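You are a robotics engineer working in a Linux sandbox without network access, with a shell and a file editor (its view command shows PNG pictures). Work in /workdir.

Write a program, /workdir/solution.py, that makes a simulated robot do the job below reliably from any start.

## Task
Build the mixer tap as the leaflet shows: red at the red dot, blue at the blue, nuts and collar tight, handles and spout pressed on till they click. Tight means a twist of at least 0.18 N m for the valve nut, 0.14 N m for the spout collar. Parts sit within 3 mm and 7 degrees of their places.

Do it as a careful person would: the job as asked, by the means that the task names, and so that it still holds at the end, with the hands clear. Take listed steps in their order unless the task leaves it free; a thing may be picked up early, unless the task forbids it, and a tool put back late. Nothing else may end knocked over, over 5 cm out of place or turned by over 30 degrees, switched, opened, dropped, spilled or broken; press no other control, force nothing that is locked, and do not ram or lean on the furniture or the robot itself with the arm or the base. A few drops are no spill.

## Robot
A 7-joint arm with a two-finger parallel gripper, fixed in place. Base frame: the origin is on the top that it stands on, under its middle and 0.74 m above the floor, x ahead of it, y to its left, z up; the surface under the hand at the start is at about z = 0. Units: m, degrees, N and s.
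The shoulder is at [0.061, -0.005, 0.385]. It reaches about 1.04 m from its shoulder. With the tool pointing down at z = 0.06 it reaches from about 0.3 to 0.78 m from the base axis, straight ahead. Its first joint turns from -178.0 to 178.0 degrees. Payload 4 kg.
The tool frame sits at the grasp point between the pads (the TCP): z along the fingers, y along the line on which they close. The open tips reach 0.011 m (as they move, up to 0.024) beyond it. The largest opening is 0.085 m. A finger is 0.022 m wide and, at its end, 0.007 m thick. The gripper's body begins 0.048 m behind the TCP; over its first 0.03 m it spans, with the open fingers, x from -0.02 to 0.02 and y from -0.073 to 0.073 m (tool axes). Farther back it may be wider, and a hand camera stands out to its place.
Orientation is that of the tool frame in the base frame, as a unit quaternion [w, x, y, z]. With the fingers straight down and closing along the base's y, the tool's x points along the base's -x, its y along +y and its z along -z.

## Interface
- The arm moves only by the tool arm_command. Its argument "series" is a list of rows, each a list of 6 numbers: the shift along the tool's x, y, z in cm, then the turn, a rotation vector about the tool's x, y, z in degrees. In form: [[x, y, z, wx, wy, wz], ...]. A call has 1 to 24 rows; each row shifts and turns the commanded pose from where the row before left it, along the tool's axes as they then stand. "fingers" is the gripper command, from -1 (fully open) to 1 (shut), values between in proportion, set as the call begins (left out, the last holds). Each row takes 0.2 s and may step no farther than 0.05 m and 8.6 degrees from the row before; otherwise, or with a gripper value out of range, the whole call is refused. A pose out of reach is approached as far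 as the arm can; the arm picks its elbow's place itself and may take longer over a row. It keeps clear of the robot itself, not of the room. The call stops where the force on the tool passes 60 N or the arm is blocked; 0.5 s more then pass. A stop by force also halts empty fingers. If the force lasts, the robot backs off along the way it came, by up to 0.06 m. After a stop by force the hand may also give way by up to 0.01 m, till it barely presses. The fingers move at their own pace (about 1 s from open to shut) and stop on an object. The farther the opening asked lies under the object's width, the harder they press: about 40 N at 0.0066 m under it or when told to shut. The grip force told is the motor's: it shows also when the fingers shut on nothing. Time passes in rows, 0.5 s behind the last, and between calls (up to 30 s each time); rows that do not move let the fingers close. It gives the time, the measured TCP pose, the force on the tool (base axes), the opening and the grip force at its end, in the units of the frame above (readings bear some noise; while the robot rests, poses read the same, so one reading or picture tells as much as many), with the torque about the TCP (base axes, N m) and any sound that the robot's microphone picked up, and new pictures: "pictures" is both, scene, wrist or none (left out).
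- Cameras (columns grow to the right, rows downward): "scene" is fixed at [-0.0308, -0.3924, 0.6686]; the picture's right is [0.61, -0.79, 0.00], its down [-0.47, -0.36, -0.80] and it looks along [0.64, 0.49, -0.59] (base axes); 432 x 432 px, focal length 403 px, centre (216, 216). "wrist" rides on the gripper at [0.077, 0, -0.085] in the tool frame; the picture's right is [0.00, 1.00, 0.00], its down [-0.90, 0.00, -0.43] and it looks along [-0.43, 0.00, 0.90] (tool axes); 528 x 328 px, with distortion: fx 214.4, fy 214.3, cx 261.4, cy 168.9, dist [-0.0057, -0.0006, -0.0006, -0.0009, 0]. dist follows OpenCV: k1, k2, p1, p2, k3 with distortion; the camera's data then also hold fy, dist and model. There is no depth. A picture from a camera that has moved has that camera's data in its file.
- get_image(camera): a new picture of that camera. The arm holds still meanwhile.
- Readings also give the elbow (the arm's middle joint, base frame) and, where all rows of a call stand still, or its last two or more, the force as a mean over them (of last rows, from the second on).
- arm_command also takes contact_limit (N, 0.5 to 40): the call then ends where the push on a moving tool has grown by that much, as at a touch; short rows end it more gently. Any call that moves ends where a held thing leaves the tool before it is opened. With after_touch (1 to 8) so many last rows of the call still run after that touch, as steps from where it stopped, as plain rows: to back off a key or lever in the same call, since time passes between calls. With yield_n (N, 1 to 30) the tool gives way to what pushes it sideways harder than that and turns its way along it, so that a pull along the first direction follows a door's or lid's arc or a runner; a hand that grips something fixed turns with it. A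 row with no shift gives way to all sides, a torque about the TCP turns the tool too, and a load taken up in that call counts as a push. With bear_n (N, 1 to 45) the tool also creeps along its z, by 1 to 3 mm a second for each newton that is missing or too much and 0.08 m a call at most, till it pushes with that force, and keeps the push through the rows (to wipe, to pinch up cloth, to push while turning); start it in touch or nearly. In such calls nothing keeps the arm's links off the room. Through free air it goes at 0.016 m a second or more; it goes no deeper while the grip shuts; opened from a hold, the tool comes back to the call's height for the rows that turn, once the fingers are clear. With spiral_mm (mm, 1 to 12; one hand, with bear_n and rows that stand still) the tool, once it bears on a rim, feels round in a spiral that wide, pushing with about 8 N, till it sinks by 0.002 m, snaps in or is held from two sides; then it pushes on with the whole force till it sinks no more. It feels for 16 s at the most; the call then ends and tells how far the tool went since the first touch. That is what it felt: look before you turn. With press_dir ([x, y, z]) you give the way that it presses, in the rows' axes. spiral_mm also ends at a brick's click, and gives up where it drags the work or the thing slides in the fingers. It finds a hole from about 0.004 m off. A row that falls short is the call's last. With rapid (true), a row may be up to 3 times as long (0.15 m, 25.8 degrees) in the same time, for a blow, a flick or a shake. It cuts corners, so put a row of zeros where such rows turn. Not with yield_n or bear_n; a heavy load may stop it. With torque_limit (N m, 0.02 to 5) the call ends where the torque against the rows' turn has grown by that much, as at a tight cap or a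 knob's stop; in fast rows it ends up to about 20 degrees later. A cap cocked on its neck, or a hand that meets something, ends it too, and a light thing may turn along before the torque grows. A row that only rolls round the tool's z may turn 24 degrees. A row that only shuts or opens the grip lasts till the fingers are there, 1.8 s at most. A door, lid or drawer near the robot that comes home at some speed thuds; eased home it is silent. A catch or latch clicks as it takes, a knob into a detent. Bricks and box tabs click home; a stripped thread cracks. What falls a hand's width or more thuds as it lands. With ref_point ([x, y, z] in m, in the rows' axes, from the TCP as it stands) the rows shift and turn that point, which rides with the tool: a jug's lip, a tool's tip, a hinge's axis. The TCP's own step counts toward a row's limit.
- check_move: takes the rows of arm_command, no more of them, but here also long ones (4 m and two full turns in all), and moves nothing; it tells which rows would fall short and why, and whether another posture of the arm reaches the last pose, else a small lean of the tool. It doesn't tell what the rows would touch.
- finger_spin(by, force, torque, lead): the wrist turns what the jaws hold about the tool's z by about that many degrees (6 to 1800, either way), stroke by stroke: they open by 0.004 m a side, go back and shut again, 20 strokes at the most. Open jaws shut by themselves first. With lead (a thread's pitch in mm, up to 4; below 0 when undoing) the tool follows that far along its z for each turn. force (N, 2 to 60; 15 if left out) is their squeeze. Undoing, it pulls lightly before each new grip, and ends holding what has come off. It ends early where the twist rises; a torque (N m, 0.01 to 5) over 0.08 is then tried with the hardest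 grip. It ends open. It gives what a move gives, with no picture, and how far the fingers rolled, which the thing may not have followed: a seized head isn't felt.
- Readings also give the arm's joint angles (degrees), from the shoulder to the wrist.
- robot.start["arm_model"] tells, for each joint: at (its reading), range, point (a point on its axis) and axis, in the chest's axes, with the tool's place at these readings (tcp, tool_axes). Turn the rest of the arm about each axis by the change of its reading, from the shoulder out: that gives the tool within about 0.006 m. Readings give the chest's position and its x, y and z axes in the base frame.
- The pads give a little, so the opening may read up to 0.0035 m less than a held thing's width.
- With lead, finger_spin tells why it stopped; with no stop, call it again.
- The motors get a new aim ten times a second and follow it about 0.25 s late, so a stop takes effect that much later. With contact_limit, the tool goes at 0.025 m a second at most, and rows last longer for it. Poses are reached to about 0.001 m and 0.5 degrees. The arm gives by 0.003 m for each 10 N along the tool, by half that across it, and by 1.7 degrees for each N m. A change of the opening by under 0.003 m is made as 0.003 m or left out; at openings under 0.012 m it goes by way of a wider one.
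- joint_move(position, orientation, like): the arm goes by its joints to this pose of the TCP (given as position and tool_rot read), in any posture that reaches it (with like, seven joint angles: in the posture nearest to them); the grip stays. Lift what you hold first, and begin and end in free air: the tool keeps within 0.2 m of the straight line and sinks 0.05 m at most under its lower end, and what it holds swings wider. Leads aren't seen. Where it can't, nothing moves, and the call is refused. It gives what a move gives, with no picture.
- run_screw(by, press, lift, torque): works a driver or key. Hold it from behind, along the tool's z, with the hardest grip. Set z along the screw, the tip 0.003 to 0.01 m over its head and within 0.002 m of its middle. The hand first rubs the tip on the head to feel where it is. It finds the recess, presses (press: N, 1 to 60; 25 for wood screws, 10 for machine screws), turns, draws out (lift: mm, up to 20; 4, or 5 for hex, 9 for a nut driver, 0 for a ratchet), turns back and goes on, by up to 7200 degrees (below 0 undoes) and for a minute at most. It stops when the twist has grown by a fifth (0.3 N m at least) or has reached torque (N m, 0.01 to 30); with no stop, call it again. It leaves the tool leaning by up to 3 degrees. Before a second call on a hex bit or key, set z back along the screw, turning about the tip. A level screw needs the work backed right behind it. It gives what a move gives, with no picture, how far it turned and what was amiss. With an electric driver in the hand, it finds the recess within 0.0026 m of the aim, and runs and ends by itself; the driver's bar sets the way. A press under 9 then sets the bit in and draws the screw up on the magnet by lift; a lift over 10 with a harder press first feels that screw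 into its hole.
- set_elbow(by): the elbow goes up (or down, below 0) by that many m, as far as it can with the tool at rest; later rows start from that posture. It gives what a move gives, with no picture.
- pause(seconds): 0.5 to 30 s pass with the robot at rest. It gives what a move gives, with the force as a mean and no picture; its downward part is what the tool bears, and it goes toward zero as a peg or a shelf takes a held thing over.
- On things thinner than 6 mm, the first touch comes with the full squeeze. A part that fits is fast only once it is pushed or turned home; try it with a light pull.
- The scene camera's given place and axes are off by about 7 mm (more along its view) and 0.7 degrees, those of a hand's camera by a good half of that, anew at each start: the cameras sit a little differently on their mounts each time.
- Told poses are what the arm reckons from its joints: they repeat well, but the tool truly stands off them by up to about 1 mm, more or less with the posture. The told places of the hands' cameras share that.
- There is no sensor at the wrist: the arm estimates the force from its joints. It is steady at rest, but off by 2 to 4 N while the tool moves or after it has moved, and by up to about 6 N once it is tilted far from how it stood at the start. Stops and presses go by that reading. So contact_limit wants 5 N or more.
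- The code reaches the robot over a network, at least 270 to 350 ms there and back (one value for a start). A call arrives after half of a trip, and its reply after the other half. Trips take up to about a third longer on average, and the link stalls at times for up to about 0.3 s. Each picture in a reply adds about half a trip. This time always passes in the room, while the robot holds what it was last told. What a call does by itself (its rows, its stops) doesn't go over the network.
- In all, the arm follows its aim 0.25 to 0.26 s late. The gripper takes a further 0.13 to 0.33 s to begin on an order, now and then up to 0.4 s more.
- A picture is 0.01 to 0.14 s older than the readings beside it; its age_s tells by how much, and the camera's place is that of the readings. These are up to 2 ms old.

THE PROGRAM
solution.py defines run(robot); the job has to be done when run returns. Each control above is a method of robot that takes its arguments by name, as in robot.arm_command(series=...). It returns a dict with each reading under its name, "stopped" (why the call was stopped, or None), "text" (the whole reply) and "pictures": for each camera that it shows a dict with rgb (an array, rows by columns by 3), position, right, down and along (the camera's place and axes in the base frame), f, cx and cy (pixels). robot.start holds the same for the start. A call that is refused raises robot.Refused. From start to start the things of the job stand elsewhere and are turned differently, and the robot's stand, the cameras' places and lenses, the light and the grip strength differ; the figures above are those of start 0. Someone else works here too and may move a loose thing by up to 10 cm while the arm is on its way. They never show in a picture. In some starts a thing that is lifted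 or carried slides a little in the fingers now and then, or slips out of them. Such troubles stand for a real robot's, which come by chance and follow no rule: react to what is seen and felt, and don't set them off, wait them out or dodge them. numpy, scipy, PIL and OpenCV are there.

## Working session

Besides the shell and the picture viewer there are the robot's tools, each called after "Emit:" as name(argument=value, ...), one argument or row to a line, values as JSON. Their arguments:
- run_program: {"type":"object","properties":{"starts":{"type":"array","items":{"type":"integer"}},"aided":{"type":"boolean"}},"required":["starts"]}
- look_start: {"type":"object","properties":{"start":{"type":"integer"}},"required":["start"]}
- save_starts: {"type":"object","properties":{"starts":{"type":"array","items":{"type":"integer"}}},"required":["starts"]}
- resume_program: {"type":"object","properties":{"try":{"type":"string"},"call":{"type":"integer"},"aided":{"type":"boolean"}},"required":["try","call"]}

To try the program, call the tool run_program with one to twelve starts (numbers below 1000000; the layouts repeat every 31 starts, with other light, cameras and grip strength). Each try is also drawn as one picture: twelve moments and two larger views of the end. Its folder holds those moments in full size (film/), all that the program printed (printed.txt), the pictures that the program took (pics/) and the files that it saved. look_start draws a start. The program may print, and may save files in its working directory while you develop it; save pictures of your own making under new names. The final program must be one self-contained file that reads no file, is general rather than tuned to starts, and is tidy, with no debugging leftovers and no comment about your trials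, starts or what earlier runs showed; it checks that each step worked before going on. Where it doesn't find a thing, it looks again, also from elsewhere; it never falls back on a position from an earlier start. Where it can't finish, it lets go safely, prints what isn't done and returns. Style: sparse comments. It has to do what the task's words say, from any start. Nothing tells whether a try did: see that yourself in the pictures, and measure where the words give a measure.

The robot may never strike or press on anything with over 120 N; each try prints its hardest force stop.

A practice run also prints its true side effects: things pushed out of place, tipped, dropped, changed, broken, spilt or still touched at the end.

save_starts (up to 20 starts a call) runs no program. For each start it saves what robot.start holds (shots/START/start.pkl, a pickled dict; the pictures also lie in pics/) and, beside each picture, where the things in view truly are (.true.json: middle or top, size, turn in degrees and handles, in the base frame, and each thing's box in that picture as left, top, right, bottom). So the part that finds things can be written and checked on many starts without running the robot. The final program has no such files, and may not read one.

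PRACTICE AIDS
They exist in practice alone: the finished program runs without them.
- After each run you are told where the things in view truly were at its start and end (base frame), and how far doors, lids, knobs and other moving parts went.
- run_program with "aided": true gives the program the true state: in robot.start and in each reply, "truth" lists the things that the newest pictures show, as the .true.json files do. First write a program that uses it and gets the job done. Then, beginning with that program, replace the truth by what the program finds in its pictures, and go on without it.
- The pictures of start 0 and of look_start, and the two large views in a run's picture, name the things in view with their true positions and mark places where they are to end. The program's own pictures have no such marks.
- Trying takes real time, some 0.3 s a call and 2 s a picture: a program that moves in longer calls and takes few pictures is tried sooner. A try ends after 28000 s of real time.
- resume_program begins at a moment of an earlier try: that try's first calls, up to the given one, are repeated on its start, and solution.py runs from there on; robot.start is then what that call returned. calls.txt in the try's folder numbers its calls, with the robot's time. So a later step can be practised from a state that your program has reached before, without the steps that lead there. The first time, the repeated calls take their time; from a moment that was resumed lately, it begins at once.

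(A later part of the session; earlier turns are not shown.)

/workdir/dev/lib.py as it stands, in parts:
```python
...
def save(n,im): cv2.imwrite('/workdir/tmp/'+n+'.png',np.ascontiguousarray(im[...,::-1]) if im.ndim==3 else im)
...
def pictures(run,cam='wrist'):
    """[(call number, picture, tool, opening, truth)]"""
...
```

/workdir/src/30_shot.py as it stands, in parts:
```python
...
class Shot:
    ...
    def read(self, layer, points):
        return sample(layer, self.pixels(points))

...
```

```bash
cd /workdir && cat src/70_worker.py
```

```text
# ---------------------------------------------------------------- looking, reaching, carrying

OVERVIEW = 0.31


def grips(part):
    """Ways to take a standing part, as (cost, tool pose); the hand may lean about its closing line."""
    kind = part.kind
    yaws = part.pose.yaw + kind.grip_yaw + np.arange(0, 360, kind.period or 10)
    for lean, yaw in lattice(span(-55, 55, 5), yaws):
        R = hanging((0, 0), 0, yaw).R @ turn(EY, lean)
        slope = abs(R[2, 0])
        height = max(kind.tips, 0.0025 + (0.011 - 0.01 * slope) * slope)
        crossing = [-0.01 * R[2, 0], 0, tip_reach(kind.width)]
        yield (1 + abs(lean) / 25 if lean else 0), Pose(part.pose.out(height * UP) - R @ crossing, R)


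class Worker:
    """Looks, moves among the things, takes parts up and sets them down."""

    def __init__(self, robot):
        self.robot, self.arm = robot, Arm(robot)
        self.mount, self.tool_from_camera, self.table = None, None, None
        self.held, self.in_hand = None, None

    def look(self):
        """A new picture from the hand. Its camera's place also tells the tool's pose most exactly."""
        picture = self.robot.get_image(camera="wrist")["pictures"]["wrist"]
        if self.tool_from_camera:
            self.arm.tool = camera_pose(picture) @ self.tool_from_camera
        return Shot(picture, self.mount, self.arm.tool, self.arm.opening)

    def look_from(self, xy, yaw, height=OVERVIEW):
        goal = polar(hanging(xy, height, yaw))
        goal[0], goal[3] = np.clip(goal[0], 0.27, 0.67), np.clip(goal[3], -155, 155)
        self.travel(from_polar(goal), FULL_OPENING)
        return self.look()

    def spot_board(self):
        """A rough pose of the board, from the start's pictures or else from a look round."""
        pictures = self.robot.start["pictures"]
        shots = [Shot(pictures["scene"]), Shot(pictures["wrist"], None, self.arm.tool, self.arm.opening)]
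        for azimuth in (0, 45, 90, -45, -90, None):
            pose, score = max(map(find_board, shots), key=lambda found: found[1])
            if score > 0.42:
                return pose.at_height(0)
            if azimuth is not None:
                shots = [self.look_from(standing(SHOULDER, 0, azimuth).out(0.5 * EX), azimuth),
                         Shot(self.robot.get_image(camera="scene")["pictures"]["scene"])]
        raise Trouble("the tap's board is not to be seen")

    def overview(self, board):
        stations = [(-0.25, 0), (-0.25, 0.16), (0, 0.16), (0.25, 0.16), (0.25, 0), (0, -0.04)]
        return [self.look_from(board.out([x, side * y, 0]), board.yaw + 90 * side)
                for side in (-1, 1) for x, y in stations[::-side]]

    def get_bearings(self):
        """Finds the board and the things round it, and calibrates the hand camera on the board."""
        board = self.spot_board()
        shots = self.overview(board)
        self.tool_from_camera = mean_pose([s.told.inverse() @ s.tool for s in shots])
        self.mount, board = calibrate(shots, board, np.zeros(7))
        shots = [Shot(s.picture, self.mount, s.tool, s.opening) for s in shots]
        board = max((board, board.turned(UP, 180)), key=lambda pose: match(shots, BOARD, pose))
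        self.table = Table(board)
        self.table.update(shots)
        outward = heading(board.p - SHOULDER)
        close = [self.look_from(standing(board.p, 0, outward + roll).out(-0.03 * EX), outward + roll, 0.21)
                 for roll in (90, 0, -90)]
        for x in SOCKET_RADII:
            tools = [hanging(board.out(x * EX), 0.12, yaw) for yaw in range(0, 360, 10)]
            try:
                self.travel(self.plan([(0, tool) for tool in tools], Hand(0.05), self.table.points(), [0])[-1], 0.05)
                close.append(self.look())
            except Trouble:
                continue
        self.mount, self.table.board = calibrate(close + best_views(shots, board.p, 4), board, self.mount)
        note("mount", self.mount * 1e3, self.table.board.p, self.table.board.yaw)  #DEV
        for x, s in zip(SOCKET_RADII, close[3:]): note("socket off", 1e3 * (refine([s], BOARD, self.table.board, (EX, EY, UP), (UP,)).out(x * EX) - self.table.board.out(x * EX)))  #DEV
        return close

    def hand(self, opening=None):
        load = self.in_hand.out(np.r_[self.held.kind.shape.skin(), [(0, 0, 0)]]) if self.held else None
        return Hand(min(self.arm.opening if opening is None else opening, FULL_OPENING), load)

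    def route(self, goal, opening=None):
        """Poses up, and poses across and down to goal, no higher than the things on the way call for."""
        start, end = self.arm.polar(), polar(goal)
        hands, points = (self.hand(), self.hand(opening)), self.table.points(self.held) if self.table else STAND_POINTS
        for height in span(min(start[2], end[2], OVERVIEW), OVERVIEW, 0.02):
            over_start, over_end = (np.r_[c[:2], max(c[2], height), c[3:]] for c in (start, end))
            across = [from_polar(over_start)] + arc(over_start, over_end)
            if all(hand.clearance(through(across, 0.016), points, 0.016) >= 0.016 for hand in hands):
                break
        rise = arc(start, over_start) if height > start[2] else []
        sink = across[-1:] + arc(over_end, end) if height > end[2] else []
        return rise, across + sink

    def travel(self, goal, opening=None):
        self.arm.aim = self.arm.tool
        rise, rest = self.route(goal, opening)
        if rise and opening and abs(opening - self.arm.opening) > 0.002:
            self.arm.move(rise)
            rise = []
        self.arm.move(rise + rest, opening)

    def way_in(self, tool, hand, points, gap, slants):
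        """Corners of a free way from above to a tool pose, or None."""
        level = unit(tool.R[:, 0] * [1, 1, 0])
        for slant in slants:
            for rise in (0.06, 0.025):
                door = tool.shifted(slant * level + rise * UP)
                corners = [door, tool.shifted(0.012 * UP), tool]
                if hand.clearance(through(corners[::-1] + [door.shifted(0.16 * UP)], 0.01), points, gap) >= gap:
                    return corners
        return None

    def plan(self, options, hand, points, slants=(0, 0.03, -0.03, 0.06, -0.06, 0.1, -0.1)):
        """The way in to the best of the (cost, tool pose) options that is free and in reach."""
        ranked = []
        for cost, tool in options:
            cost += strain(tool) + strain(tool.shifted(0.14 * UP)) / 2 + abs(polar(tool)[3]) / 180
            gap = hand.clearance([tool], points, 0.014) if cost < 20 else 0
            if gap > 0.0015:
                ranked.append((cost + 0.016 / gap, gap, tool))
        for cost, gap, tool in sorted(ranked, key=lambda option: option[0])[:60]:
            corners = self.way_in(tool, hand, points, min(0.8 * gap, 0.008), slants)
            self.arm.aim = self.arm.tool
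            if corners and self.arm.reaches(sum(self.route(corners[0]), []) + through(corners)):
                note("plan cost %.1f gap %.1f" % (cost, gap * 1e3), polar(tool), corners[0].p - tool.p)  #DEV
                return corners
        raise Trouble("no free way for the hand")

    def sight(self, part, reach):
        """Corrects a loose part's pose by a new picture."""
        shot, table = self.look(), self.table
        if part.kind is SPOUT:
            block = refine([shot], BLOCK, search([shot], BLOCK, [table.block], level_shifts(reach, 0.001))[0])
            pose, score = in_block(block, part.pose.yaw), match([shot], BLOCK, block)
        else:
            pose, score = fit_standing([shot], part.kind, part.pose.p, reach)
        note("sight", part.kind.name, pose.p, (pose.p - part.pose.p) * 1e3, round(pose.yaw), round(score, 2), true(part.kind, pose.p))  #DEV
        if score < 0.22:
            part.pose = None
            raise Trouble("the %s is not where it was" % part.kind.name)
        change = wrap(pose.yaw - part.pose.yaw, part.kind.period) if part.kind.period else 0
        part.pose = standing(pose.p, pose.p[2], part.pose.yaw + change)

    def take(self, part):
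        arm, kind = self.arm, part.kind
        opening = kind.width + 0.014
        arm.raise_elbow()
        corners = self.plan(grips(part), Hand(opening), self.table.points(part))
        self.travel(corners[0], opening)
        before = part.pose
        self.sight(part, 0.012)
        corners = [part.pose @ before.inverse() @ corner for corner in corners]
        try:
            arm.aim = arm.tool
            arm.move(through([arm.aim] + corners), contact_limit=8)
            arm.settle(corners[-1], 0.001)
            arm.grip(kind.width - kind.squeeze)
            if not max(-0.004, 0.0004 - kind.squeeze) < arm.opening - kind.width < 0.004:
                raise Trouble("the fingers did not get the " + kind.name)
            self.sight(part, 0.003)
        except Trouble:
            arm.grip(opening)
            arm.move(through([arm.aim] + [corner for corner in corners[::-1] if corner.p[2] > arm.aim.p[2]]))
            raise
        self.held, self.in_hand = part, arm.tool.inverse() @ part.pose
        note("in hand", self.in_hand.p * 1e3, arm.opening)  #DEV
        arm.move(through([arm.aim] + corners[-2::-1], 0.006 if kind is SPOUT else 0.02))

    def placings(self, poses):
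        return [(0, pose @ self.in_hand.inverse()) for pose in poses]

    def let_go(self):
        part, self.held = self.held, None
        part.pose = self.arm.tool @ self.in_hand
        self.arm.grip(part.kind.width + 0.014)

    def free_spots(self):
        """Places near the board with room for the hand, the best first."""
        points = self.table.points(self.held)
        spots = self.table.board.out(lattice(span(-0.24, 0.24, 0.02), span(-0.2, 0.1, 0.02), [0]))
        room = np.array([np.hypot(*(points - spot)[:, :2].T).min() for spot in spots])
        off_reach = np.abs(np.hypot(*(spots - SHOULDER)[:, :2].T) - 0.55)
        return spots[np.argsort(0.1 * off_reach + 0.1 * np.linalg.norm(spots - self.table.board.p, axis=1) - np.minimum(room, 0.07))]

    def set_down(self):
        """Stands the held part on a free spot, from where it can be taken straight."""
        part = self.held
        poses = [standing(spot, 0, yaw) for spot in self.free_spots()[:40:4] for yaw in range(0, 360, 15)]
        corners = self.plan(self.placings(poses), self.hand(part.kind.width + 0.014), self.table.points(part))
        self.travel(corners[0])
        self.arm.move(through(corners[:2]))
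        self.arm.feel(-0.014 * UP)
        self.let_go()
        part.pose = standing(part.pose.p, 0, part.pose.yaw)
        self.arm.move(through([self.arm.aim] + corners[-2::-1]))

    def holds_true(self, shot):
        """Whether the held part still sits in the fingers as it was taken."""
        shape, tool = self.held.kind.shape, self.arm.tool
        pose = tool @ self.in_hand
        near, here = search([shot], shape, [pose], np.outer(span(-0.0006, 0.0006, 0.0003), tool.R[:, 0]))
        found, best = search([shot], shape, [pose], np.outer(span(-0.005, 0.005, 0.0004), tool.R[:, 0]))
        fit = refine([shot], shape, near, (tool.R[:, 0], tool.R[:, 1]))  #DEV
        note("hold", (fit.p - pose.p) @ tool.R * 1e3, "%.2f best %.2f at %.1f" % (here, best, (found.p - pose.p) @ tool.R[:, 0] * 1e3), self.arm.opening, pose.p, true(self.held.kind, pose.p))  #DEV
        return here > max(0.2, 0.7 * best)
```

```bash
cd /workdir && cat src/80_job.py; cat dev/devlog.py dev/lib.py dev/n.sh dev/c.sh dev/ed.py dev/build.py
```

```text
# ---------------------------------------------------------------- the job

PITCH = 0.0015


@dataclass
class Step:
    """A part goes onto the socket at x: its foot passes the height entry and is let go at rest."""
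    kind: Kind
    x: float
    entry: float
    rest: float
    home: float
    twist: float = 0.0
    click: bool = False


def leaflet_steps(red_x):
    sides = {"red": red_x, "blue": -red_x}
    return ([Step(SEAL, x, 0.072, 0.067, 0.04) for x in sides.values()]
            + [Step(CARTRIDGES[colour], x, 0.072, 0.054, 0.054) for colour, x in sides.items()]
            + [Step(NUT, x, 0.108, 0.068, 0.064, twist=0.3) for x in sides.values()]
            + [Step(BUSH, 0, 0.072, 0.061, 0.047), Step(COLLAR, 0, 0.075, 0.068, 0.064, twist=0.26)]
            + [Step(SHROUD, x, 0.108, 0.06, 0.06) for x in sides.values()]
            + [Step(HANDLES[colour], x, 0.108, 0.091, 0.09, click=True) for colour, x in sides.items()]
            + [Step(SPOUT, 0, 0.078, 0.047, 0.047, click=True)])


class Fitter(Worker):
    def seat(self, step, height):
        return self.table.board @ standing((step.x, 0), height, -90)

    def choose(self, kind):
        for _ in range(3):
            found = [part for part in self.table.parts if part.kind is kind and part.pose and not part.fitted]
            if found:
                return min(found, key=lambda part: np.linalg.norm(part.pose.p - self.table.board.p))
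            self.table.update(self.overview(self.table.board))
        raise Trouble("no %s is to be seen" % kind.name)

    def bring(self, step):
        """Ends with the part held over its socket."""
        for _ in range(5):
            self.take(self.choose(step.kind))
            if step.kind is SPOUT or angle_between(self.arm.tool.R[:, 2], -UP) < 12:
                seats = [self.seat(step, step.rest).turned(UP, a) for a in np.arange(0, 360, step.kind.period or 10)]
                tool = self.plan(self.placings(seats), Hand(step.kind.width + 0.014), self.points_round(step), [0])[-1]
                tool = tool.shifted((step.entry + 0.008 - step.rest) * UP)
                self.travel(tool)
                self.arm.settle(tool, 0.001)
                if self.holds_true(self.look()) or step.kind is SPOUT:
                    return
            self.set_down()
        raise Trouble("the %s keeps sliding in the fingers" % step.kind.name)

    def points_round(self, step):
        """What the hand must keep clear of while it works on a socket."""
        points = self.table.points(self.held)
        return points[np.hypot(*(points - self.seat(step, 0).p)[:, :2].T) > 0.029]

    def foot(self):
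        return (self.arm.tool @ self.in_hand).p[2]

    def lower(self, step):
        """Lowers the held part to its rest, feeling for the opening if it lands on a rim."""
        drops_in = step.rest - step.home > 0.01
        aside = (self.seat(step, 0).p - (self.arm.tool @ self.in_hand).p) * [1, 1, 0]
        self.arm.move([self.arm.aim.shifted(aside + 0.004 * UP), self.arm.aim.shifted(aside - 0.003 * UP)])
        for _ in range(3):
            self.arm.feel((step.rest - (0 if drops_in else 0.004) - self.foot()) * UP)
            note("lowered", round((self.foot() - step.rest) * 1e3, 1), ((self.arm.tool @ self.in_hand).p - self.seat(step, 0).p)[:2] * 1e3)  #DEV
            if self.foot() < step.rest + 0.0015:
                return
            self.arm.bear(8, 2, spiral_mm=3)
            note("spiral", round((self.foot() - step.rest) * 1e3, 1), ((self.arm.tool @ self.in_hand).p - self.seat(step, 0).p) * 1e3)  #DEV
            if self.foot() < step.rest + 0.0015:
                return
        raise Trouble("the %s does not go in" % step.kind.name)

    def free_rolls(self, step, tool, hand):
        """The widest range of rolls through which the hand can turn at a socket."""
        rolls, points = span(-100, 100, 5), self.points_round(step)
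        for gap in (0.012, 0.008, 0.005, 0.002):
            free = [hand.clearance([tool.turned(UP, roll)], points, gap) >= gap for roll in rolls]
            runs = [rolls[run] for run in ndimage.find_objects(ndimage.label(free)[0])]
            widest = max(runs, key=len, default=[])
            if len(widest) > 9:
                return widest[0], widest[-1]
        raise Trouble("no room to turn the " + step.kind.name)

    def screw(self, step):
        """Runs a nut down stroke by stroke until it holds the twist."""
        arm, kind = self.arm, step.kind
        opening, above = kind.width + 0.011, kind.tips + tip_reach(kind.width)
        axis = self.seat(step, 0).p
        tool = hanging(axis, step.home + above, heading(axis - SHOULDER))
        low, high = self.free_rolls(step, tool, Hand(opening))
        turned, idle = 0.0, []
        while turned < 6 * 360:
            start = tool.turned(UP, high).at_height(max(step.home, step.rest - PITCH * turned / 360) + above)
            arm.aim = arm.tool
            back = arm.rolled(high - arm.polar()[3], 22, start.p - arm.aim.p)
            arm.move(back + line(back[-1], start))
            arm.settle(start, 0.0008)
            idle.append(arm.twist())
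            arm.grip(0)
            stop = arm.send(arm.rolled(low + 15 - high, 12, PITCH * (low - high) / 360 * UP), torque_limit=0.28)
            turned += max(high - arm.polar()[3], 30)
            note("stroke", round(high - arm.polar()[3]), bool(stop), arm.twist())  #DEV
            tight = (stop or arm.twist() - np.mean(idle) > 0.15) and self.tighten(step.twist, np.mean(idle), low)
            arm.grip(opening)
            idle.append(arm.twist())
            if tight:
                return
        raise Trouble("the %s does not come tight" % kind.name)

    def tighten(self, wanted, idle, last_roll):
        """Turns on in small steps and reads the twist at rest, where the reading is steady."""
        arm, twists = self.arm, []
        while arm.polar()[3] > last_roll + 2:
            arm.move(arm.rolled(-3, 3, 0 * UP))
            twists.append(arm.twist() - idle)
            if len(twists) >= 3 and not 0.07 < np.mean(twists[-3:]) < wanted:
                break
        note("twists", np.round(twists, 2), "idle %.2f" % idle)  #DEV
        return len(twists) >= 3 and np.mean(twists[-3:]) >= wanted

    def press(self, kind):
        for force in (15, 25, 35, 45, 45):
            if "heard: snap" in self.arm.bear(force):
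                return
        raise Trouble("the %s did not click" % kind.name)

    def press_cap(self, step):
        arm = self.arm
        tool = hanging(self.seat(step, 0).p, step.rest + step.kind.height + tip_reach(0) + 0.006, arm.tool.yaw)
        arm.move(line(arm.aim, tool))
        arm.grip(0)
        arm.settle(tool, 0.0006)
        arm.feel(-0.012 * UP)
        self.press(step.kind)

    def fit(self, step):
        arm = self.arm
        self.bring(step)
        part = self.held
        self.lower(step)
        if step.kind is SPOUT:
            self.press(SPOUT)
        self.let_go()
        part.fitted, part.pose = True, self.seat(step, step.home)
        if step.twist:
            self.screw(step)
        elif step.click and step.kind is not SPOUT:
            self.press_cap(step)
        arm.move(line(arm.aim, arm.aim.at_height(max(step.entry, step.home + step.kind.height) + 0.04)))
        shot = self.look()
        pose, _ = search([shot], step.kind.shape, [part.pose], np.outer(span(-0.004, 0.02, 0.0005), UP))
        pose = refine([shot], step.kind.shape, pose, (UP,))
        if step.kind is SEAL: note("black", [round(share([shot], "black", self.table.board.out([x, 0, RIM]) + level_shifts(0.005, 0.001)), 2) for x in SOCKET_RADII])  #DEV
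        note("DONE", step.kind.name, "dz %.1f" % (1e3 * (pose.p[2] - step.home)), round(match([shot], step.kind.shape, pose), 2), true(step.kind, pose.p))  #DEV


def run(robot):
    fitter = Fitter(robot)
    shots = fitter.get_bearings()
    left, right = (share(shots, "red", dot) - share(shots, "blue", dot) for dot in fitter.table.board.out(DOTS))
    for step in leaflet_steps(-SOCKET_PITCH if left > right else SOCKET_PITCH):
        note("STEP", step.kind.name, step.x)  #DEV
        for attempt in range(3):
            try:
                fitter.fit(step)
                break
            except Trouble as trouble:
                note("TROUBLE", trouble)  #DEV
                fitter.look(); robot.get_image(camera="scene")
                if fitter.held or attempt == 2:
                    print("not done:", step.kind.name, trouble)
                    return
    print("done")

# ---- development logging
import pickle as _pickle, time as _time, traceback as _tb
np.set_printoptions(precision=4, suppress=True, linewidth=200)
def note(*a):
    with open('notes.txt', 'a') as f: print(*a, file=f)
class _Log:
    def __init__(s, robot):
        s._r = robot; s.start = robot.start; s.Refused = robot.Refused; s.n = 0
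        s._dump('start', {}, robot.start)
    def _dump(s, name, kw, d):
        rec = {k: v for k, v in d.items() if k != 'pictures'}
        rec['pictures'] = {c: dict(p, rgb=cv2.imencode('.png', np.asarray(p['rgb']))[1]) for c, p in (d.get('pictures') or {}).items()}
        with open('log.pkl', 'ab') as f: _pickle.dump((s.n, name, kw, rec), f)
        if d.get('pictures') and d.get('truth') is not None: _Log.truth = d['truth']
    def __getattr__(s, name):
        def call(**kw):
            s.n += 1
            try: d = getattr(s._r, name)(**kw)
            except s.Refused as e:
                note('#%d' % s.n, name, 'REFUSED', e); raise
            s._dump(name, kw, d)
            skip = ('t:', 'position', 'tool_rot', 'force:', 'ft_torque', 'width', 'grasp_force', 'joint angles', 'elbow', 'chest', 'truth', 'joints allow', 'mean force')
            k2 = {k: (len(v) if k == 'series' else round(v, 3) if isinstance(v, float) else v) for k, v in kw.items()}
            extra = ' | '.join(l for l in d['text'].split('\n') if not l.startswith(skip))[:330] if name != 'get_image' else ''
            vals = ' '.join(str(d[k]) for k in ('t', 'position', 'force', 'width', 'grasp_force') if k in d)
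            if 'joint angles' in d: vals += ' tz %s j%s' % (d['ft_torque'][2], [round(j) for j in d['joint angles']])
            note('  #%d' % s.n, name[:5], ' '.join('%s=%s' % (k[:7], v) for k, v in k2.items()), vals.replace(', ', ','), extra)
            return d
        return call
_Log.truth = None
def true(kind, p):
    c = [t for t in _Log.truth or [] if all(w in t['name'] for w in kind.name.split()) and (kind is not SPOUT or 'swan' in t['name'])]
    if not c: return ''
    t = min(c, key=lambda t: np.hypot(*(t['centre'][:2] - p[:2])))
    return 'TRUE %s yaw %s tilt %s z %s' % (t['centre'][:2], t['yaw'], t['tilt'], t['foot_top_z'])
_run = run
def run(robot):
    t = _time.process_time()
    try: _run(_Log(robot))
    except BaseException:
        note(_tb.format_exc()); raise
    finally: note('cpu', round(_time.process_time() - t))
import glob,sys,pickle,json,time
for _f in sorted(glob.glob('/workdir/src/*.py')): exec(compile(open(_f).read(),_f,'exec'))
np.set_printoptions(precision=4,suppress=True,linewidth=200)
def save(n,im): cv2.imwrite('/workdir/tmp/'+n+'.png',np.ascontiguousarray(im[...,::-1]) if im.ndim==3 else im)
def grid(ims,n):
    ims=list(ims)
    while len(ims)%n: ims.append(ims[0]*0)
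    return np.vstack([np.hstack(ims[i:i+n]) for i in range(0,len(ims),n)])
def toolpose(p,q): return Pose(p,Rotation.from_quat([q[1],q[2],q[3],q[0]]).as_matrix())
def draw(shot,items,centre=None,half=40,k=4,text=''):
    im=shot.picture['rgb']
    if centre is None: o=np.zeros(2);size=(int(im.shape[1]*k),int(im.shape[0]*k))
    else: o=np.rint(shot.pixels(centre))-half;size=(int(2*half*k),)*2
    out=cv2.warpAffine(im,np.array([[k,0,-o[0]*k],[0,k,-o[1]*k]],float),size,flags=cv2.INTER_CUBIC)
    for shape,pose in items:
        P,T=shape.outline(pose.into(shot.eye.p),max(1.5,5/k)*shot.pixel_size(pose.p)); P=pose.out(P)
        for (u,v),s in zip((shot.pixels(P)-o)*k,shot.sees(P)):
            if s: cv2.circle(out,(int(round(u*4)),int(round(v*4))),2,(0,255,0),-1,cv2.LINE_AA,2)
    cv2.putText(out,text,(2,12),0,0.42,(255,255,0))
    return out
def note(*a): print(*a)
def records(run):
    out=[]
    with open(run+'/log.pkl','rb') as f:
        while True:
            try: out.append(pickle.load(f))
            except EOFError: return out
def pictures(run,cam='wrist'):
    """[(call number, picture, tool, opening, truth)]"""
    out=[]
    for n,name,kw,d in records(run):
        if 'position' in d and name!='check_move': tool,w=toolpose(d['position'],d['tool_rot']),d['width']
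        if cam in d['pictures']:
            p=d['pictures'][cam]
            if 'rgb' in p: im=cv2.imdecode(p['rgb'],1)
            else:
                f=[f for f in glob.glob(f'{run}/pics/*_{cam}.json') if np.allclose(json.load(open(f))['position'],p['position'],atol=1e-4)]
                if not f: continue
                im=np.ascontiguousarray(cv2.imread(f[0][:-4]+'png')[...,::-1])
            out.append((n,dict(p,rgb=im),tool,w,d.get('truth')))
    return out
#!/bin/bash
# n.sh RUN [from-pattern]: notes without the calls
sed -n "/${2:-^}/,\$p" /workdir/runs/$1/notes.txt | grep -v "^  #\|^found" | sed 's/  */ /g; s/\(\.[0-9][0-9][0-9][0-9]\)[0-9]*/\1/g; s/\([1-9][0-9]*\.[0-9]\)[0-9]*/\1/g; s/, /,/g' | cut -c1-190
#!/bin/bash
# c.sh RUN: all notes, compact
sed 's/  */ /g; s/press_d=[^]]*]//; s/arm_c series=/rows /; s/; the commanded pose.*//; s/the force on the tool changed by as much as was asked/touch/; s/\([1-9][0-9]*\.[0-9]\)[0-9]*/\1/g; s/ get_i camera=/ /' /workdir/runs/$1/notes.txt | cut -c1-${2:-230}
def sub(f,*pairs):
    p='/workdir/src/'+f+'.py'; s=open(p).read()
    for a,b in zip(pairs[::2],pairs[1::2]):
        assert s.count(a)==1,(f,s.count(a),a)
        s=s.replace(a,b)
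    open(p,'w').write(s)
def put(f,start,text):
    """Replaces the def/class that begins with start."""
    p='/workdir/src/'+f+'.py'; L=open(p).read().splitlines(True)
    i=[k for k,l in enumerate(L) if l.lstrip().startswith(start)]; assert len(i)==1,(f,start,i); i=i[0]
    ind=len(L[i])-len(L[i].lstrip()); j=i+1
    while j<len(L) and (not L[j].strip() or len(L[j])-len(L[j].lstrip())>ind): j+=1
    if text:
        while not L[j-1].strip(): j-=1
    open(p,'w').write(''.join(L[:i])+text.lstrip('\n')+''.join(L[j:]))
"""build.py [final | extra files...]: lines ending in '#DEV' are left out of the final build."""
import glob,sys
s=''.join(open(f).read() for f in sorted(glob.glob('/workdir/src/*.py')))
if sys.argv[1:]==['final']:
    s=''.join(l for l in s.splitlines(True) if not l.rstrip().endswith('#DEV')).rstrip()+'\n'
else:
    for f in sys.argv[1:]: s+='\n'+open(f).read()
    s+=open('/workdir/dev/devlog.py').read()
compile(s,'solution.py','exec')
open('/workdir/solution.py','w').write(s); print(len(s.splitlines()),'lines')
```

```bash
cd /workdir && ls; ls runs/015_start5; bash dev/c.sh 015_start5 | tail -42
```

```text
dev
pics
runs
shots
solution.py
src
start0
tmp
calls.txt
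film
film.png
log.pkl
notes.txt
pics
printed.txt
solution.py
 #67 rows 2 bear_n=8  spiral_=3 136.6 [0.5821,0.1778,0.0964] [-2.6,-2.4,1.2] 0.0175 6.7 tz 0.01 j[30,54,20,85,-24,45,20] the tool went since the first touch: [-0.0033, -0.0024, -0.0033] | stopped in row 2: it sank and bears again,
spiral -1.8 [-3.5 -2.4 65.2]
 #68 rows 1 fingers=0.212 138.8 [0.5821,0.1778,0.0963] [1.8,-0.2,-1.6] 0.0334 0.1 tz 0.03 j[30,54,20,85,-24,45,20] 
 #69 rows 1 139.9 [0.5841,0.1796,0.1121] [1.5,-0.1,-1.0] 0.0334 0.1 tz 0.07 j[30,53,21,84,-24,46,20] 
 #70 wrist 
black [np.float32(0.0), np.float32(0.0), np.float32(0.85)]
DONE seal dz 18.4 0.54 TRUE [0.585, 0.18] yaw -169.0 tilt 0 z [0.04, 0.054]
STEP red cartridge -0.075
 #71 check series=9 every row is in reach
plan cost 1.1 gap 14.0 [ 0.4473 39.1 0.0583 0.807 0. -0. ] [0. 0. 0.06]
 #72 rows 6 fingers=0.482 144.3 [0.4051,0.2821,0.1184] [1.1,0.2,0.3] 0.0224 0.0 tz 0.01 j[50,43,16,107,-20,33,20] 
 #73 wrist 
sight red cartridge [0.4068 0.2826 0. ] [ 0.0545 -0.1125 0. ] 0 0.69 TRUE [0.407, 0.282] yaw -101.0 tilt 0 z [0.0, 0.054]
 #74 rows 4 contact=8 148.4 [0.4065,0.2817,0.0581] [1.0,-0.1,-0.2] 0.0224 0.0 tz -0.01 j[48,50,13,107,-22,26,21] 
 #75 rows 1 fingers=1.0 150.2 [0.4065,0.2818,0.0584] [1.0,-0.1,-0.2] 0.008 46.5 tz -0.02 j[48,50,13,107,-22,26,21] 
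 #76 wrist 
sight red cartridge [0.4066 0.2822 0. ] [-0.1277 -0.3973 0. ] 0 0.47 TRUE [0.407, 0.282] yaw -101.0 tilt 0 z [0.0, 0.054]
in hand [ 0.3882 -0.3832 58.3] 0.008
 #77 rows 4 152.4 [0.4073,0.2829,0.1186] [1.1,-2.5,-0.5] 0.008 46.8 tz 0.03 j[50,43,16,106,-19,34,18] 
 #78 check series=7 every row is in reach
plan cost 1.2 gap 14.0 [ 0.4161 25.6 0.1124 4.4 -0.2619 0.1866] [0. 0. 0.06]
 #79 rows 7 155.3 [0.4356,0.1788,0.1396] [0.4,-0.5,5.5] 0.008 46.9 tz 0.03 j[38,38,19,113,-22,32,25] 
 #80 rows 3 156.7 [0.4349,0.1803,0.1391] [0.4,-0.1,5.3] 0.008 46.6 tz 0.01 j[39,38,19,112,-21,33,24] 
 #81 wrist 
hold [ 0.2907 0.3539 -0. ] 0.48 best 0.48 at 0.6 0.008 [0.4345 0.181 0.0807] TRUE [0.435, 0.181] yaw -111.0 tilt 0 z [0.081, 0.135]
 #82 rows 2 158.5 [0.4352,0.1802,0.1388] [-2.7,-0.3,11.3] 0.008 46.4 tz -0.05 j[39,39,19,112,-21,34,24] 
 #83 rows 11 contact=5 160.1 [0.4354,0.1804,0.1365] [0.4,-0.3,0.7] 0.008 47.2 tz 0.08 j[39,39,19,112,-21,33,24] stopped in row 3: touch
lowered 24.1 [-0.2008 0.1864]
 #84 rows 2 bear_n=8  spiral_=3 177.6 [0.4354,0.179,0.1307] [2.1,1.9,8.2] 0.008 46.5 tz 0.07 j[37,39,16,113,-21,31,24] the tool went since the first touch: [0.0003, -0.0013, -0.0043]
spiral 18.3 [ 0.3338 -0.4699 72.3]
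 #85 rows 8 contact=5 179.1 [0.4353,0.1789,0.1304] [0.7,0.3,-0.3] 0.008 46.9 tz 0.0 j[37,39,16,113,-20,31,24] stopped in row 3: touch
lowered 18.0 [ 0.4013 -0.7641]
 #86 rows 2 bear_n=8  spiral_=3 196.5 [0.437,0.1808,0.127] [3.7,-0.5,8.4] 0.008 47.1 tz 0.02 j[36,39,15,113,-20,29,22] the tool went since the first touch: [0.001, 0.0018, -0.003]
spiral 14.7 [ 2.6 1.5 68.6]
 #87 rows 7 contact=5 197.9 [0.4369,0.181,0.1267] [1.1,-0.7,-1.8] 0.008 47.1 tz -0.02 j[36,39,15,113,-20,29,22] stopped in row 2: touch
lowered 14.3 [2.4 1.5]
 #88 rows 2 bear_n=8  spiral_=3 215.3 [0.4363,0.1802,0.1238] [4.2,0.6,5.7] 0.008 47.0 tz 0.08 j[35,39,13,114,-18,27,22] the tool went since the first touch: [-0.0008, -0.0008, -0.0029]
spiral 11.5 [ 2.9 1.1 65.4]
TROUBLE the red cartridge does not go in
 #89 wrist 
 #90 scene 
cpu 31
```

```bash
cd /workdir && bash dev/c.sh 015_start7 | tail -32
```

```text
sight blue cartridge [0.5044 0.3369 0. ] [-0.3221 -0.2298 0. ] 0 0.69 TRUE [0.504, 0.337] yaw 34.0 tilt 0 z [0.0, 0.054]
 #93 rows 4 contact=8 190.8 [0.5044,0.3337,0.0585] [-1.8,0.0,0.4] 0.0224 0.0 tz -0.02 j[52,60,34,91,-58,45,-78] 
 #94 rows 1 fingers=1.0 192.4 [0.5042,0.3338,0.0585] [-1.6,0.2,0.5] 0.0076 47.3 tz -0.01 j[52,60,34,91,-58,45,-78] 
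 #95 wrist 
sight blue cartridge [0.5042 0.3366 0. ] [-0.1204 -0.2865 0. ] 0 0.38 TRUE [0.504, 0.337] yaw 34.0 tilt 0 z [0.0, 0.054]
in hand [ 7.0 0.3237 58.0] 0.0076
 #96 rows 4 194.6 [0.5037,0.3347,0.1199] [0.8,-2.6,-1.2] 0.0076 46.8 tz -0.14 j[54,54,38,91,-54,51,-82] 
 #97 check series=20 every row is in reach
plan cost 1.1 gap 14.0 [ 0.5547 30.4 0.1124 -0.6476 0.1828 9.7] [0. 0. 0.06]
 #98 rows 19 199.8 [0.539,0.2809,0.1403] [-2.8,-0.5,6.3] 0.008 47.3 tz 0.0 j[39,56,18,69,-16,67,11] 
 #99 rows 3 201.2 [0.5393,0.2815,0.14] [-3.5,-3.0,8.1] 0.008 47.4 tz 0.03 j[39,57,18,68,-16,68,10] 
 #100 rows 3 202.7 [0.5388,0.2812,0.14] [-2.2,-2.3,8.5] 0.008 46.8 tz 0.0 j[39,56,18,69,-16,67,10] 
 #101 rows 3 204.1 [0.5388,0.2813,0.1399] [-2.4,-2.5,9.3] 0.008 46.7 tz -0.02 j[39,56,18,69,-16,67,10] 
 #102 wrist 
hold [ 0.1632 -0.3552 -0. ] 0.64 best 0.64 at -1.0 0.008 [0.5365 0.2801 0.0814] TRUE [0.536, 0.28] yaw 153.0 tilt 1 z [0.081, 0.136]
 #103 rows 2 205.9 [0.5384,0.2813,0.1381] [0.4,-1.5,14.2] 0.008 46.8 tz 0.02 j[39,56,18,69,-16,66,10] 
 #104 rows 10 contact=5 207.8 [0.5379,0.2813,0.1285] [-1.5,-0.4,2.5] 0.008 47.3 tz 0.01 j[39,57,18,70,-16,66,10] stopped in row 5: touch
lowered 16.1 [ 0.0548 -0.2615]
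 #105 rows 2 bear_n=8  spiral_=3 225.2 [0.5384,0.2802,0.1258] [1.2,5.0,7.1] 0.008 46.9 tz -0.1 j[38,56,16,71,-16,63,10] the tool went since the first touch: [0.0001, -0.0013, -0.0029]
spiral 13.3 [ 1.3 -0.3145 67.3]
 #106 rows 6 contact=5 226.6 [0.5386,0.2804,0.1256] [-1.7,-0.6,-1.8] 0.008 46.5 tz 0.04 j[38,56,16,71,-15,63,10] stopped in row 3: touch
lowered 13.1 [ 1.4 -0.2108]
 #107 rows 2 bear_n=8  spiral_=3 244.1 [0.5378,0.2795,0.1225] [0.4,4.3,9.0] 0.008 46.1 tz -0.1 j[37,56,14,73,-14,61,11] the tool went since the first touch: [-0.0009, -0.001, -0.0032]
spiral 10.0 [ 1.2 -0.1882 64.0 ]
 #108 rows 5 contact=5 245.6 [0.538,0.2793,0.122] [-0.2,0.3,0.6] 0.008 47.0 tz -0.01 j[37,56,14,73,-14,61,11] stopped in row 3: touch
lowered 9.5 [ 1.4 -0.1732]
 #109 rows 2 bear_n=8  spiral_=3 263.1 [0.538,0.2806,0.1192] [-2.8,-4.6,8.1] 0.008 46.6 tz -0.07 j[37,56,13,72,-13,61,8] the tool went since the first touch: [-0.0003, 0.0011, -0.0025]
spiral 6.7 [ 1.4 0.7033 60.7]
TROUBLE the blue cartridge does not go in
 #110 wrist 
 #111 scene 
cpu 33
```

```bash
cd /workdir && cat > tmp/v.py <<'E'
exec(open('dev/lib.py').read())
ims=[]
for run in ('runs/015_start5','runs/015_start7'):
    w=pictures(run); s=pictures(run,'scene')
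    a=cv2.resize(w[-2][1]['rgb'],(695,432)); b=cv2.resize(w[-1][1]['rgb'],(695,432))
    ims.append(np.hstack([a,b,s[-1][1]['rgb']]))
save('a',np.vstack(ims))
E
python tmp/v.py; bash dev/c.sh 015_start5 | sed -n '/^STEP seal/,/#67/p' | cut -c1-170
```

```text
STEP seal -0.075
 #40 check series=9 every row is in reach
plan cost 1.4 gap 14.0 [ 0.4741 11.9 0.0311 48.0 0. -0. ] [0. 0. 0.06]
 #41 rows 6 fingers=0.212 90.3 [0.5234,0.0989,0.0916] [0.6,-0.4,0.9] 0.0331 0.1 tz 0.08 j[18,48,9,102,-12,32,59] 
 #42 wrist 
sight seal [0.524 0.0975 0. ] [ 0.2454 -0.8063 0. ] 0 0.85 TRUE [0.524, 0.097] yaw 145.0 tilt 0 z [0.0, 0.014]
 #43 rows 4 contact=8 94.4 [0.524,0.0967,0.0314] [-0.3,-0.3,2.2] 0.0331 0.1 tz 0.06 j[16,55,7,101,-13,25,60] 
 #44 rows 1 fingers=0.612 95.9 [0.5241,0.0966,0.0314] [-0.2,-0.4,2.3] 0.0182 8.0 tz 0.07 j[16,55,7,101,-13,25,60] 
 #45 wrist 
sight seal [0.524 0.0971 0. ] [-0.0389 -0.3899 0. ] 0 0.5 TRUE [0.524, 0.097] yaw 145.0 tilt 0 z [0.0, 0.014]
in hand [ 0.3032 0.0625 31.2] 0.0182
 #46 rows 4 98.2 [0.5235,0.0968,0.0918] [1.0,0.0,-1.0] 0.0182 8.4 tz 0.03 j[18,48,9,101,-13,32,60] 
 #47 check series=8 every row is in reach
plan cost 1.2 gap 14.0 [ 0.4161 25.6 0.0983 4.3 0.138 0.148 ] [0. 0. 0.06]
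 #48 rows 8 101.1 [0.4355,0.1807,0.1107] [0.3,0.6,0.6] 0.0182 8.0 tz 0.08 j[37,42,17,113,-24,29,27] 
 #49 wrist 
hold [ 0.1602 0.2188 -0. ] 0.32 best 0.32 at -0.2 0.0182 [0.4358 0.1804 0.0789] TRUE [0.436, 0.18] yaw 115.0 tilt 0 z [0.079, 0.093]
 #50 rows 2 103.0 [0.4353,0.1802,0.1077] [1.1,0.0,-0.5] 0.0182 8.2 tz 0.05 j[37,42,17,113,-25,28,27] 
 #51 rows 4 contact=5 104.9 [0.4339,0.1798,0.0988] [-0.8,0.4,-4.1] 0.0182 8.0 tz 0.1 j[37,43,16,113,-25,27,28] stopped in row 4: touch
lowered 0.5 [-1.2 -0.3411]
 #52 rows 1 fingers=0.212 107.0 [0.434,0.1798,0.0988] [0.9,1.2,-0.2] 0.0338 0.1 tz 0.15 j[37,43,16,113,-25,27,28] 
 #53 rows 1 108.1 [0.4354,0.1806,0.1136] [0.9,-0.3,-0.7] 0.0338 0.0 tz -0.16 j[37,42,17,113,-24,30,27] 
 #54 wrist 
black [np.float32(1.0), np.float32(0.44), np.float32(0.0)]
DONE seal dz 12.6 0.31 TRUE [0.435, 0.18] yaw 114.0 tilt 13 z [0.066, 0.084]
STEP seal 0.075
 #55 check series=13 every row is in reach
plan cost 1.2 gap 14.0 [ 0.6445 8.5 0.0311 1.4 0. -0. ] [0. 0. 0.06]
 #56 rows 10 fingers=0.212 112.9 [0.6973,0.0953,0.0926] [0.8,-1.0,0.6] 0.0338 0.1 tz 0.05 j[18,65,24,59,-25,60,15] 
 #57 wrist 
sight seal [0.6973 0.0954 0. ] [-0.0242 -0.556 0. ] 0 0.88 TRUE [0.698, 0.095] yaw 153.0 tilt 0 z [0.0, 0.014]
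 #58 rows 4 contact=8 116.9 [0.6973,0.0947,0.0308] [0.2,0.3,-0.5] 0.0338 0.0 tz 0.19 j[18,71,22,59,-26,55,16] 
 #59 rows 1 fingers=0.612 118.5 [0.6975,0.0948,0.0311] [-0.6,-0.6,-0.1] 0.0171 15.8 tz -0.01 j[18,71,23,58,-26,56,15] 
 #60 wrist 
sight seal [0.6968 0.0947 0. ] [-0.4439 -0.7355 0. ] 0 0.48 TRUE [0.698, 0.095] yaw 153.0 tilt 0 z [0.0, 0.014]
in hand [-0.7134 0.1745 31.1] 0.0171
 #61 rows 4 121.2 [0.6973,0.0956,0.091] [1.4,0.7,-0.1] 0.0175 7.0 tz 0.08 j[19,66,25,58,-26,61,16] 
 #62 check series=8 every row is in reach
plan cost 1.1 gap 14.0 [ 0.556 18.9 0.0982 0.9579 -0.2985 0.0706] [0. 0. 0.06]
 #63 rows 8 124.2 [0.5859,0.1801,0.1104] [-0.9,0.5,1.8] 0.0175 6.7 tz -0.03 j[31,54,22,83,-24,48,19] 
 #64 wrist 
hold [ 0.1512 -0.0334 0. ] 0.29 best 0.30 at -0.2 0.0175 [0.5857 0.1799 0.0794] TRUE [0.586, 0.18] yaw 163.0 tilt 0 z [0.08, 0.094]
 #65 rows 2 126.0 [0.5857,0.1802,0.108] [-0.3,1.0,-0.2] 0.0175 6.7 tz 0.1 j[31,54,22,83,-24,48,19] 
 #66 rows 4 contact=5 128.0 [0.5853,0.1804,0.101] [0.3,-0.7,0.9] 0.0175 6.6 tz 0.08 j[31,54,22,84,-24,47,19] stopped in row 4: touch
lowered 2.8 [-0.4881 -0.2217]
 #67 rows 2 bear_n=8  spiral_=3 136.6 [0.5821,0.1778,0.0964] [-2.6,-2.4,1.2] 0.0175 6.7 tz 0.01 j[30,54,20,85,-24,45,20] the tool went since the first touch: [-0.0033, -0
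```

View /workdir/tmp/a.png

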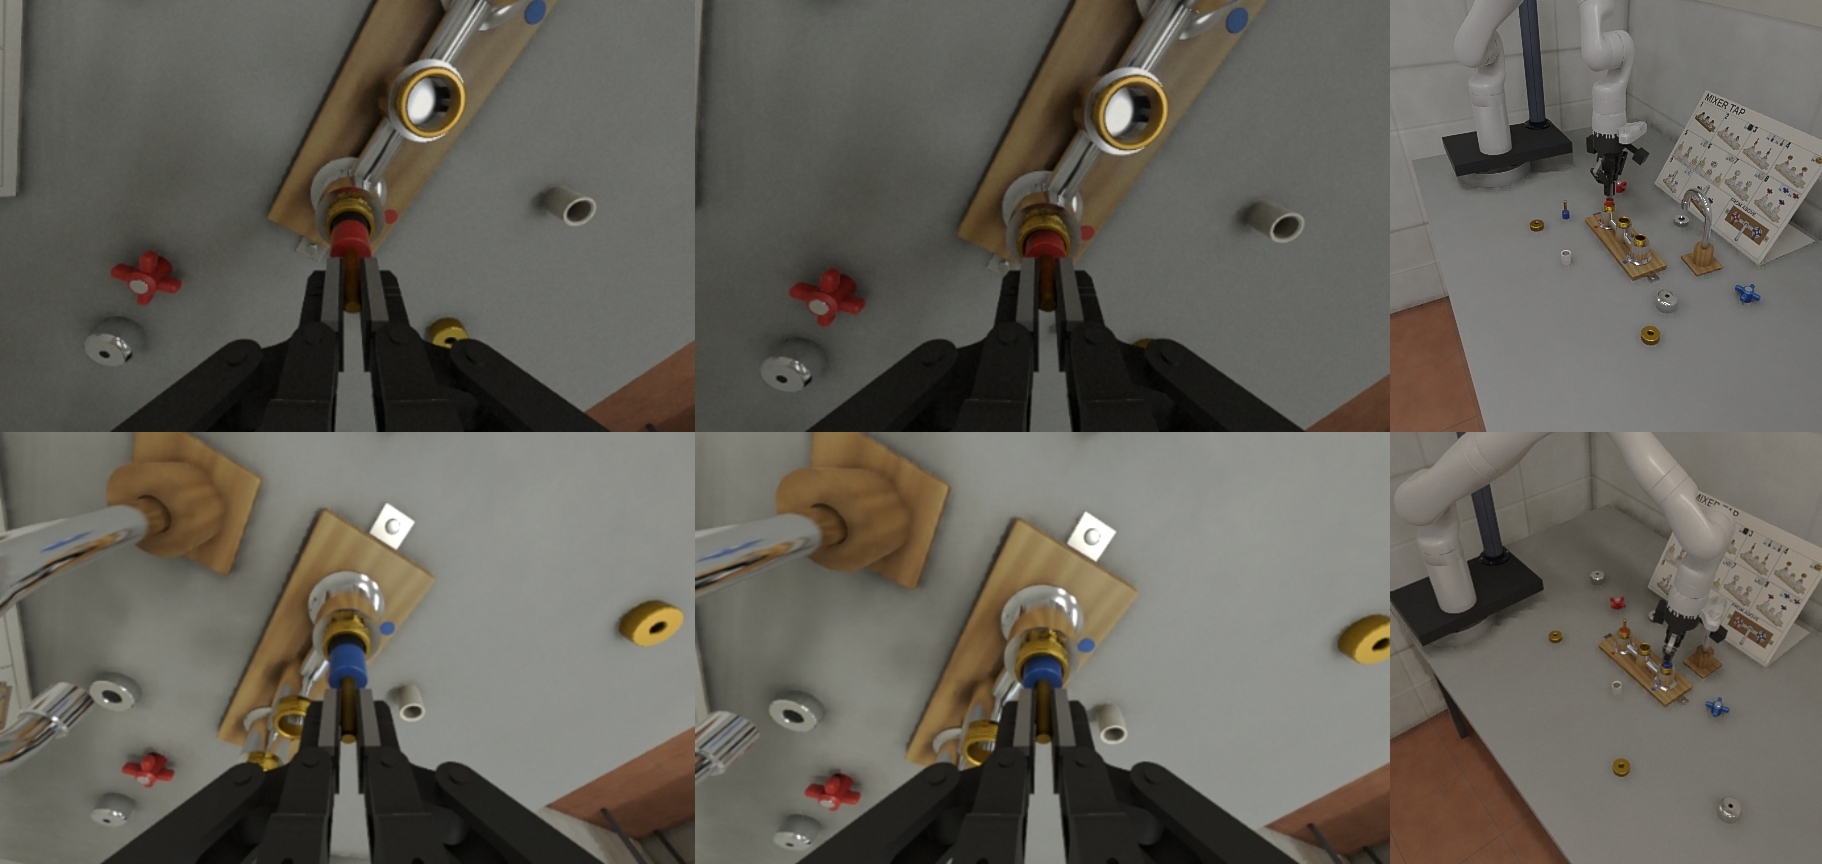

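```bash
cd /workdir && for s in 0 2 4 7 9; do echo == $s; bash dev/n.sh 015_start$s "STEP seal" | sed -n '1,/STEP red cart/p' | grep -v "^plan\|^sight"; done; bash dev/c.sh 015_start7 | sed -n '/^STEP seal 0.075/,/STEP red/p' | tail -14 | cut -c1-200
```

```text
== 0
STEP seal -0.075
in hand [ 0.3944 0.9401 30.9] 0.0189
hold [ 0.157 -0.1119 -0. ] 0.37 best 0.37 at -0.2 0.0189 [0.4354 0.2287 0.0796] TRUE [0.435,0.23] yaw 8.0 tilt 0 z [0.08,0.094]
lowered -0.0 [0.2463 0.0472]
black [np.float32(0.85),np.float32(0.45),np.float32(0.0)]
DONE seal dz 18.5 0.58 TRUE [0.435,0.23] yaw 5.0 tilt 0 z [0.04,0.054]
STEP seal 0.075
in hand [-0.2113 0.788 31.2] 0.0189
hold [ 0.1946 -0.1031 0. ] 0.41 best 0.41 at -0.2 0.0189 [0.5862 0.2282 0.0798] TRUE [0.586,0.23] yaw -144.0 tilt 0 z [0.08,0.094]
lowered -0.4 [-0.4589 -0.2981]
black [np.float32(0.0),np.float32(0.08),np.float32(0.83)]
DONE seal dz 18.3 0.58 TRUE [0.585,0.23] yaw -143.0 tilt 0 z [0.04,0.054]
STEP red cartridge -0.075
== 2
STEP seal -0.075
TROUBLE the fingers did not get the seal
TROUBLE the seal is not where it was
in hand [-1.3 0.4244 31.1] 0.018
hold [ 0.2111 -0.0641 0. ] 0.33 best 0.33 at -0.6 0.018 [0.3854 0.2792 0.08 ] TRUE [0.385,0.28] yaw -103.0 tilt 0 z [0.08,0.094]
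lowered -0.3 [-0.5202 -0.3627]
black [np.float32(0.81),np.float32(0.34),np.float32(0.0)]
DONE seal dz 18.5 0.54 TRUE [0.385,0.28] yaw -98.0 tilt 0 z [0.04,0.054]
STEP seal 0.075
leaflet [0.4634 0.4743 0. ] 0.7679
block [0.5406 0.4019 0. ] 0.4185
spout [0.5398 0.4012 0.006 ] 176.8 0.4764
in hand [ 2.9 0.5336 31.1] 0.018
hold [ 0.2113 -0.0691 0. ] 0.44 best 0.44 at -0.2 0.018 [0.5355 0.2791 0.0804] TRUE [0.536,0.28] yaw -172.0 tilt 0 z [0.08,0.094]
lowered 2.9 [-0.1897 -0.3746]
spiral 0.0 [-1.9 -0.4901 67.0]
black [np.float32(0.0),np.float32(0.0),np.float32(1.0)]
DONE seal dz 14.4 0.28 TRUE [0.535,0.28] yaw -176.0 tilt 17 z [0.065,0.085]
STEP red cartridge -0.075
== 4
STEP seal -0.075
in hand [ 0.0576 -0.5253 30.9] 0.0183
TROUBLE stopped in row 4: the held thing left the tool; the commanded pose is now the measured one
cpu 25
== 7
STEP seal -0.075
in hand [ 0.1755 0.0757 30.7] 0.0184
hold [ 0.173 0.0528 -0. ] 0.38 best 0.38 at -0.6 0.0184 [0.3855 0.2796 0.0805] TRUE [0.385,0.28] yaw -19.0 tilt 0 z [0.08,0.095]
lowered 0.1 [-0.1821 0.0871]
black [np.float32(0.85),np.float32(0.36),np.float32(0.0)]
DONE seal dz 18.7 0.58 TRUE [0.385,0.28] yaw -31.0 tilt 0 z [0.04,0.054]
STEP seal 0.075
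in hand [-0.5667 0.1494 31.2] 0.0176
hold [ 0.1787 -0.0554 -0. ] 0.40 best 0.39 at -0.2 0.0184 [0.5357 0.2792 0.0797] TRUE [0.536,0.28] yaw -62.0 tilt 0 z [0.08,0.094]
lowered 2.1 [-0.3942 0.4079]
spiral -2.2 [-1.2 1.0 64.8]
black [np.float32(0.0),np.float32(0.0),np.float32(1.0)]
DONE seal dz 12.3 0.29 TRUE [0.535,0.281] yaw -75.0 tilt 10 z [0.068,0.086]
STEP red cartridge -0.075
== 9
STEP seal -0.075
in hand [-0.4072 -0.2874 31.0] 0.0182
hold [ 0.1313 -0.165 -0. ] 0.38 best 0.38 at -0.2 0.0182 [0.6644 0.2206 0.0802] TRUE [0.665,0.22] yaw -139.0 tilt 0 z [0.08,0.094]
lowered 0.0 [-0.1683 -0.776 ]
black [np.float32(0.86),np.float32(0.03),np.float32(0.0)]
DONE seal dz 18.3 0.51 TRUE [0.665,0.219] yaw -170.0 tilt 0 z [0.04,0.054]
STEP seal 0.075
in hand [-0.4947 -0.2871 31.8] 0.0182
hold [ 0.269 -0.0471 0. ] 0.33 best 0.33 at -0.2 0.0182 [0.5151 0.2203 0.0791] TRUE [0.515,0.22] yaw -133.0 tilt 0 z [0.079,0.093]
lowered 0.2 [-0.0934 -0.0804]
black [np.float32(0.0),np.float32(0.39),np.float32(0.84)]
DONE seal dz 18.5 0.51 TRUE [0.515,0.22] yaw -133.0 tilt 0 z [0.04,0.054]
STEP red cartridge -0.075
 #65 rows 9 128.1 [0.5368,0.2801,0.1117] [-1.6,-0.8,1.3] 0.0184 7.7 tz 0.1 j[40,53,18,84,-20,46,14] 
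 #66 wrist 
hold [ 0.1787 -0.0554 -0. ] 0.40 best 0.39 at -0.2 0.0184 [0.5357 0.2792 0.0797] TRUE [0.536, 0.28] yaw -62.0 tilt 0 z [0.08, 0.094]
 #67 rows 2 129.8 [0.5363,0.2806,0.1081] [-0.8,-2.2,0.1] 0.0184 7.7 tz -0.07 j[40,53,18,84,-20,46,14] 
 #68 rows 4 contact=5 131.6 [0.5357,0.2805,0.1004] [-1.1,-1.2,0.4] 0.0184 8.3 tz -0.05 j[40,54,17,84,-20,45,14] stopped in row 4: touch
lowered 2.1 [-0.3942 0.4079]
 #69 rows 2 bear_n=8  spiral_=3 149.1 [0.5343,0.2811,0.0961] [2.0,-8.1,10.2] 0.0176 6.1 tz 0.05 j[40,53,16,86,-19,43,13] the tool went since the first touch: [-0.0017, 0.0004, -0.0036]
spiral -2.2 [-1.2 1.0 64.8]
 #70 rows 1 fingers=0.212 151.0 [0.5344,0.2811,0.0961] [0.5,-2.2,1.1] 0.0336 0.0 tz -0.03 j[40,53,16,86,-19,43,13] 
 #71 rows 1 152.0 [0.5308,0.2853,0.1059] [0.2,-2.2,-1.5] 0.0336 0.0 tz -0.12 j[40,52,16,85,-18,44,13] 
 #72 wrist 
black [np.float32(0.0), np.float32(0.0), np.float32(1.0)]
DONE seal dz 12.3 0.29 TRUE [0.535, 0.281] yaw -75.0 tilt 10 z [0.068, 0.086]
STEP red cartridge -0.075
```

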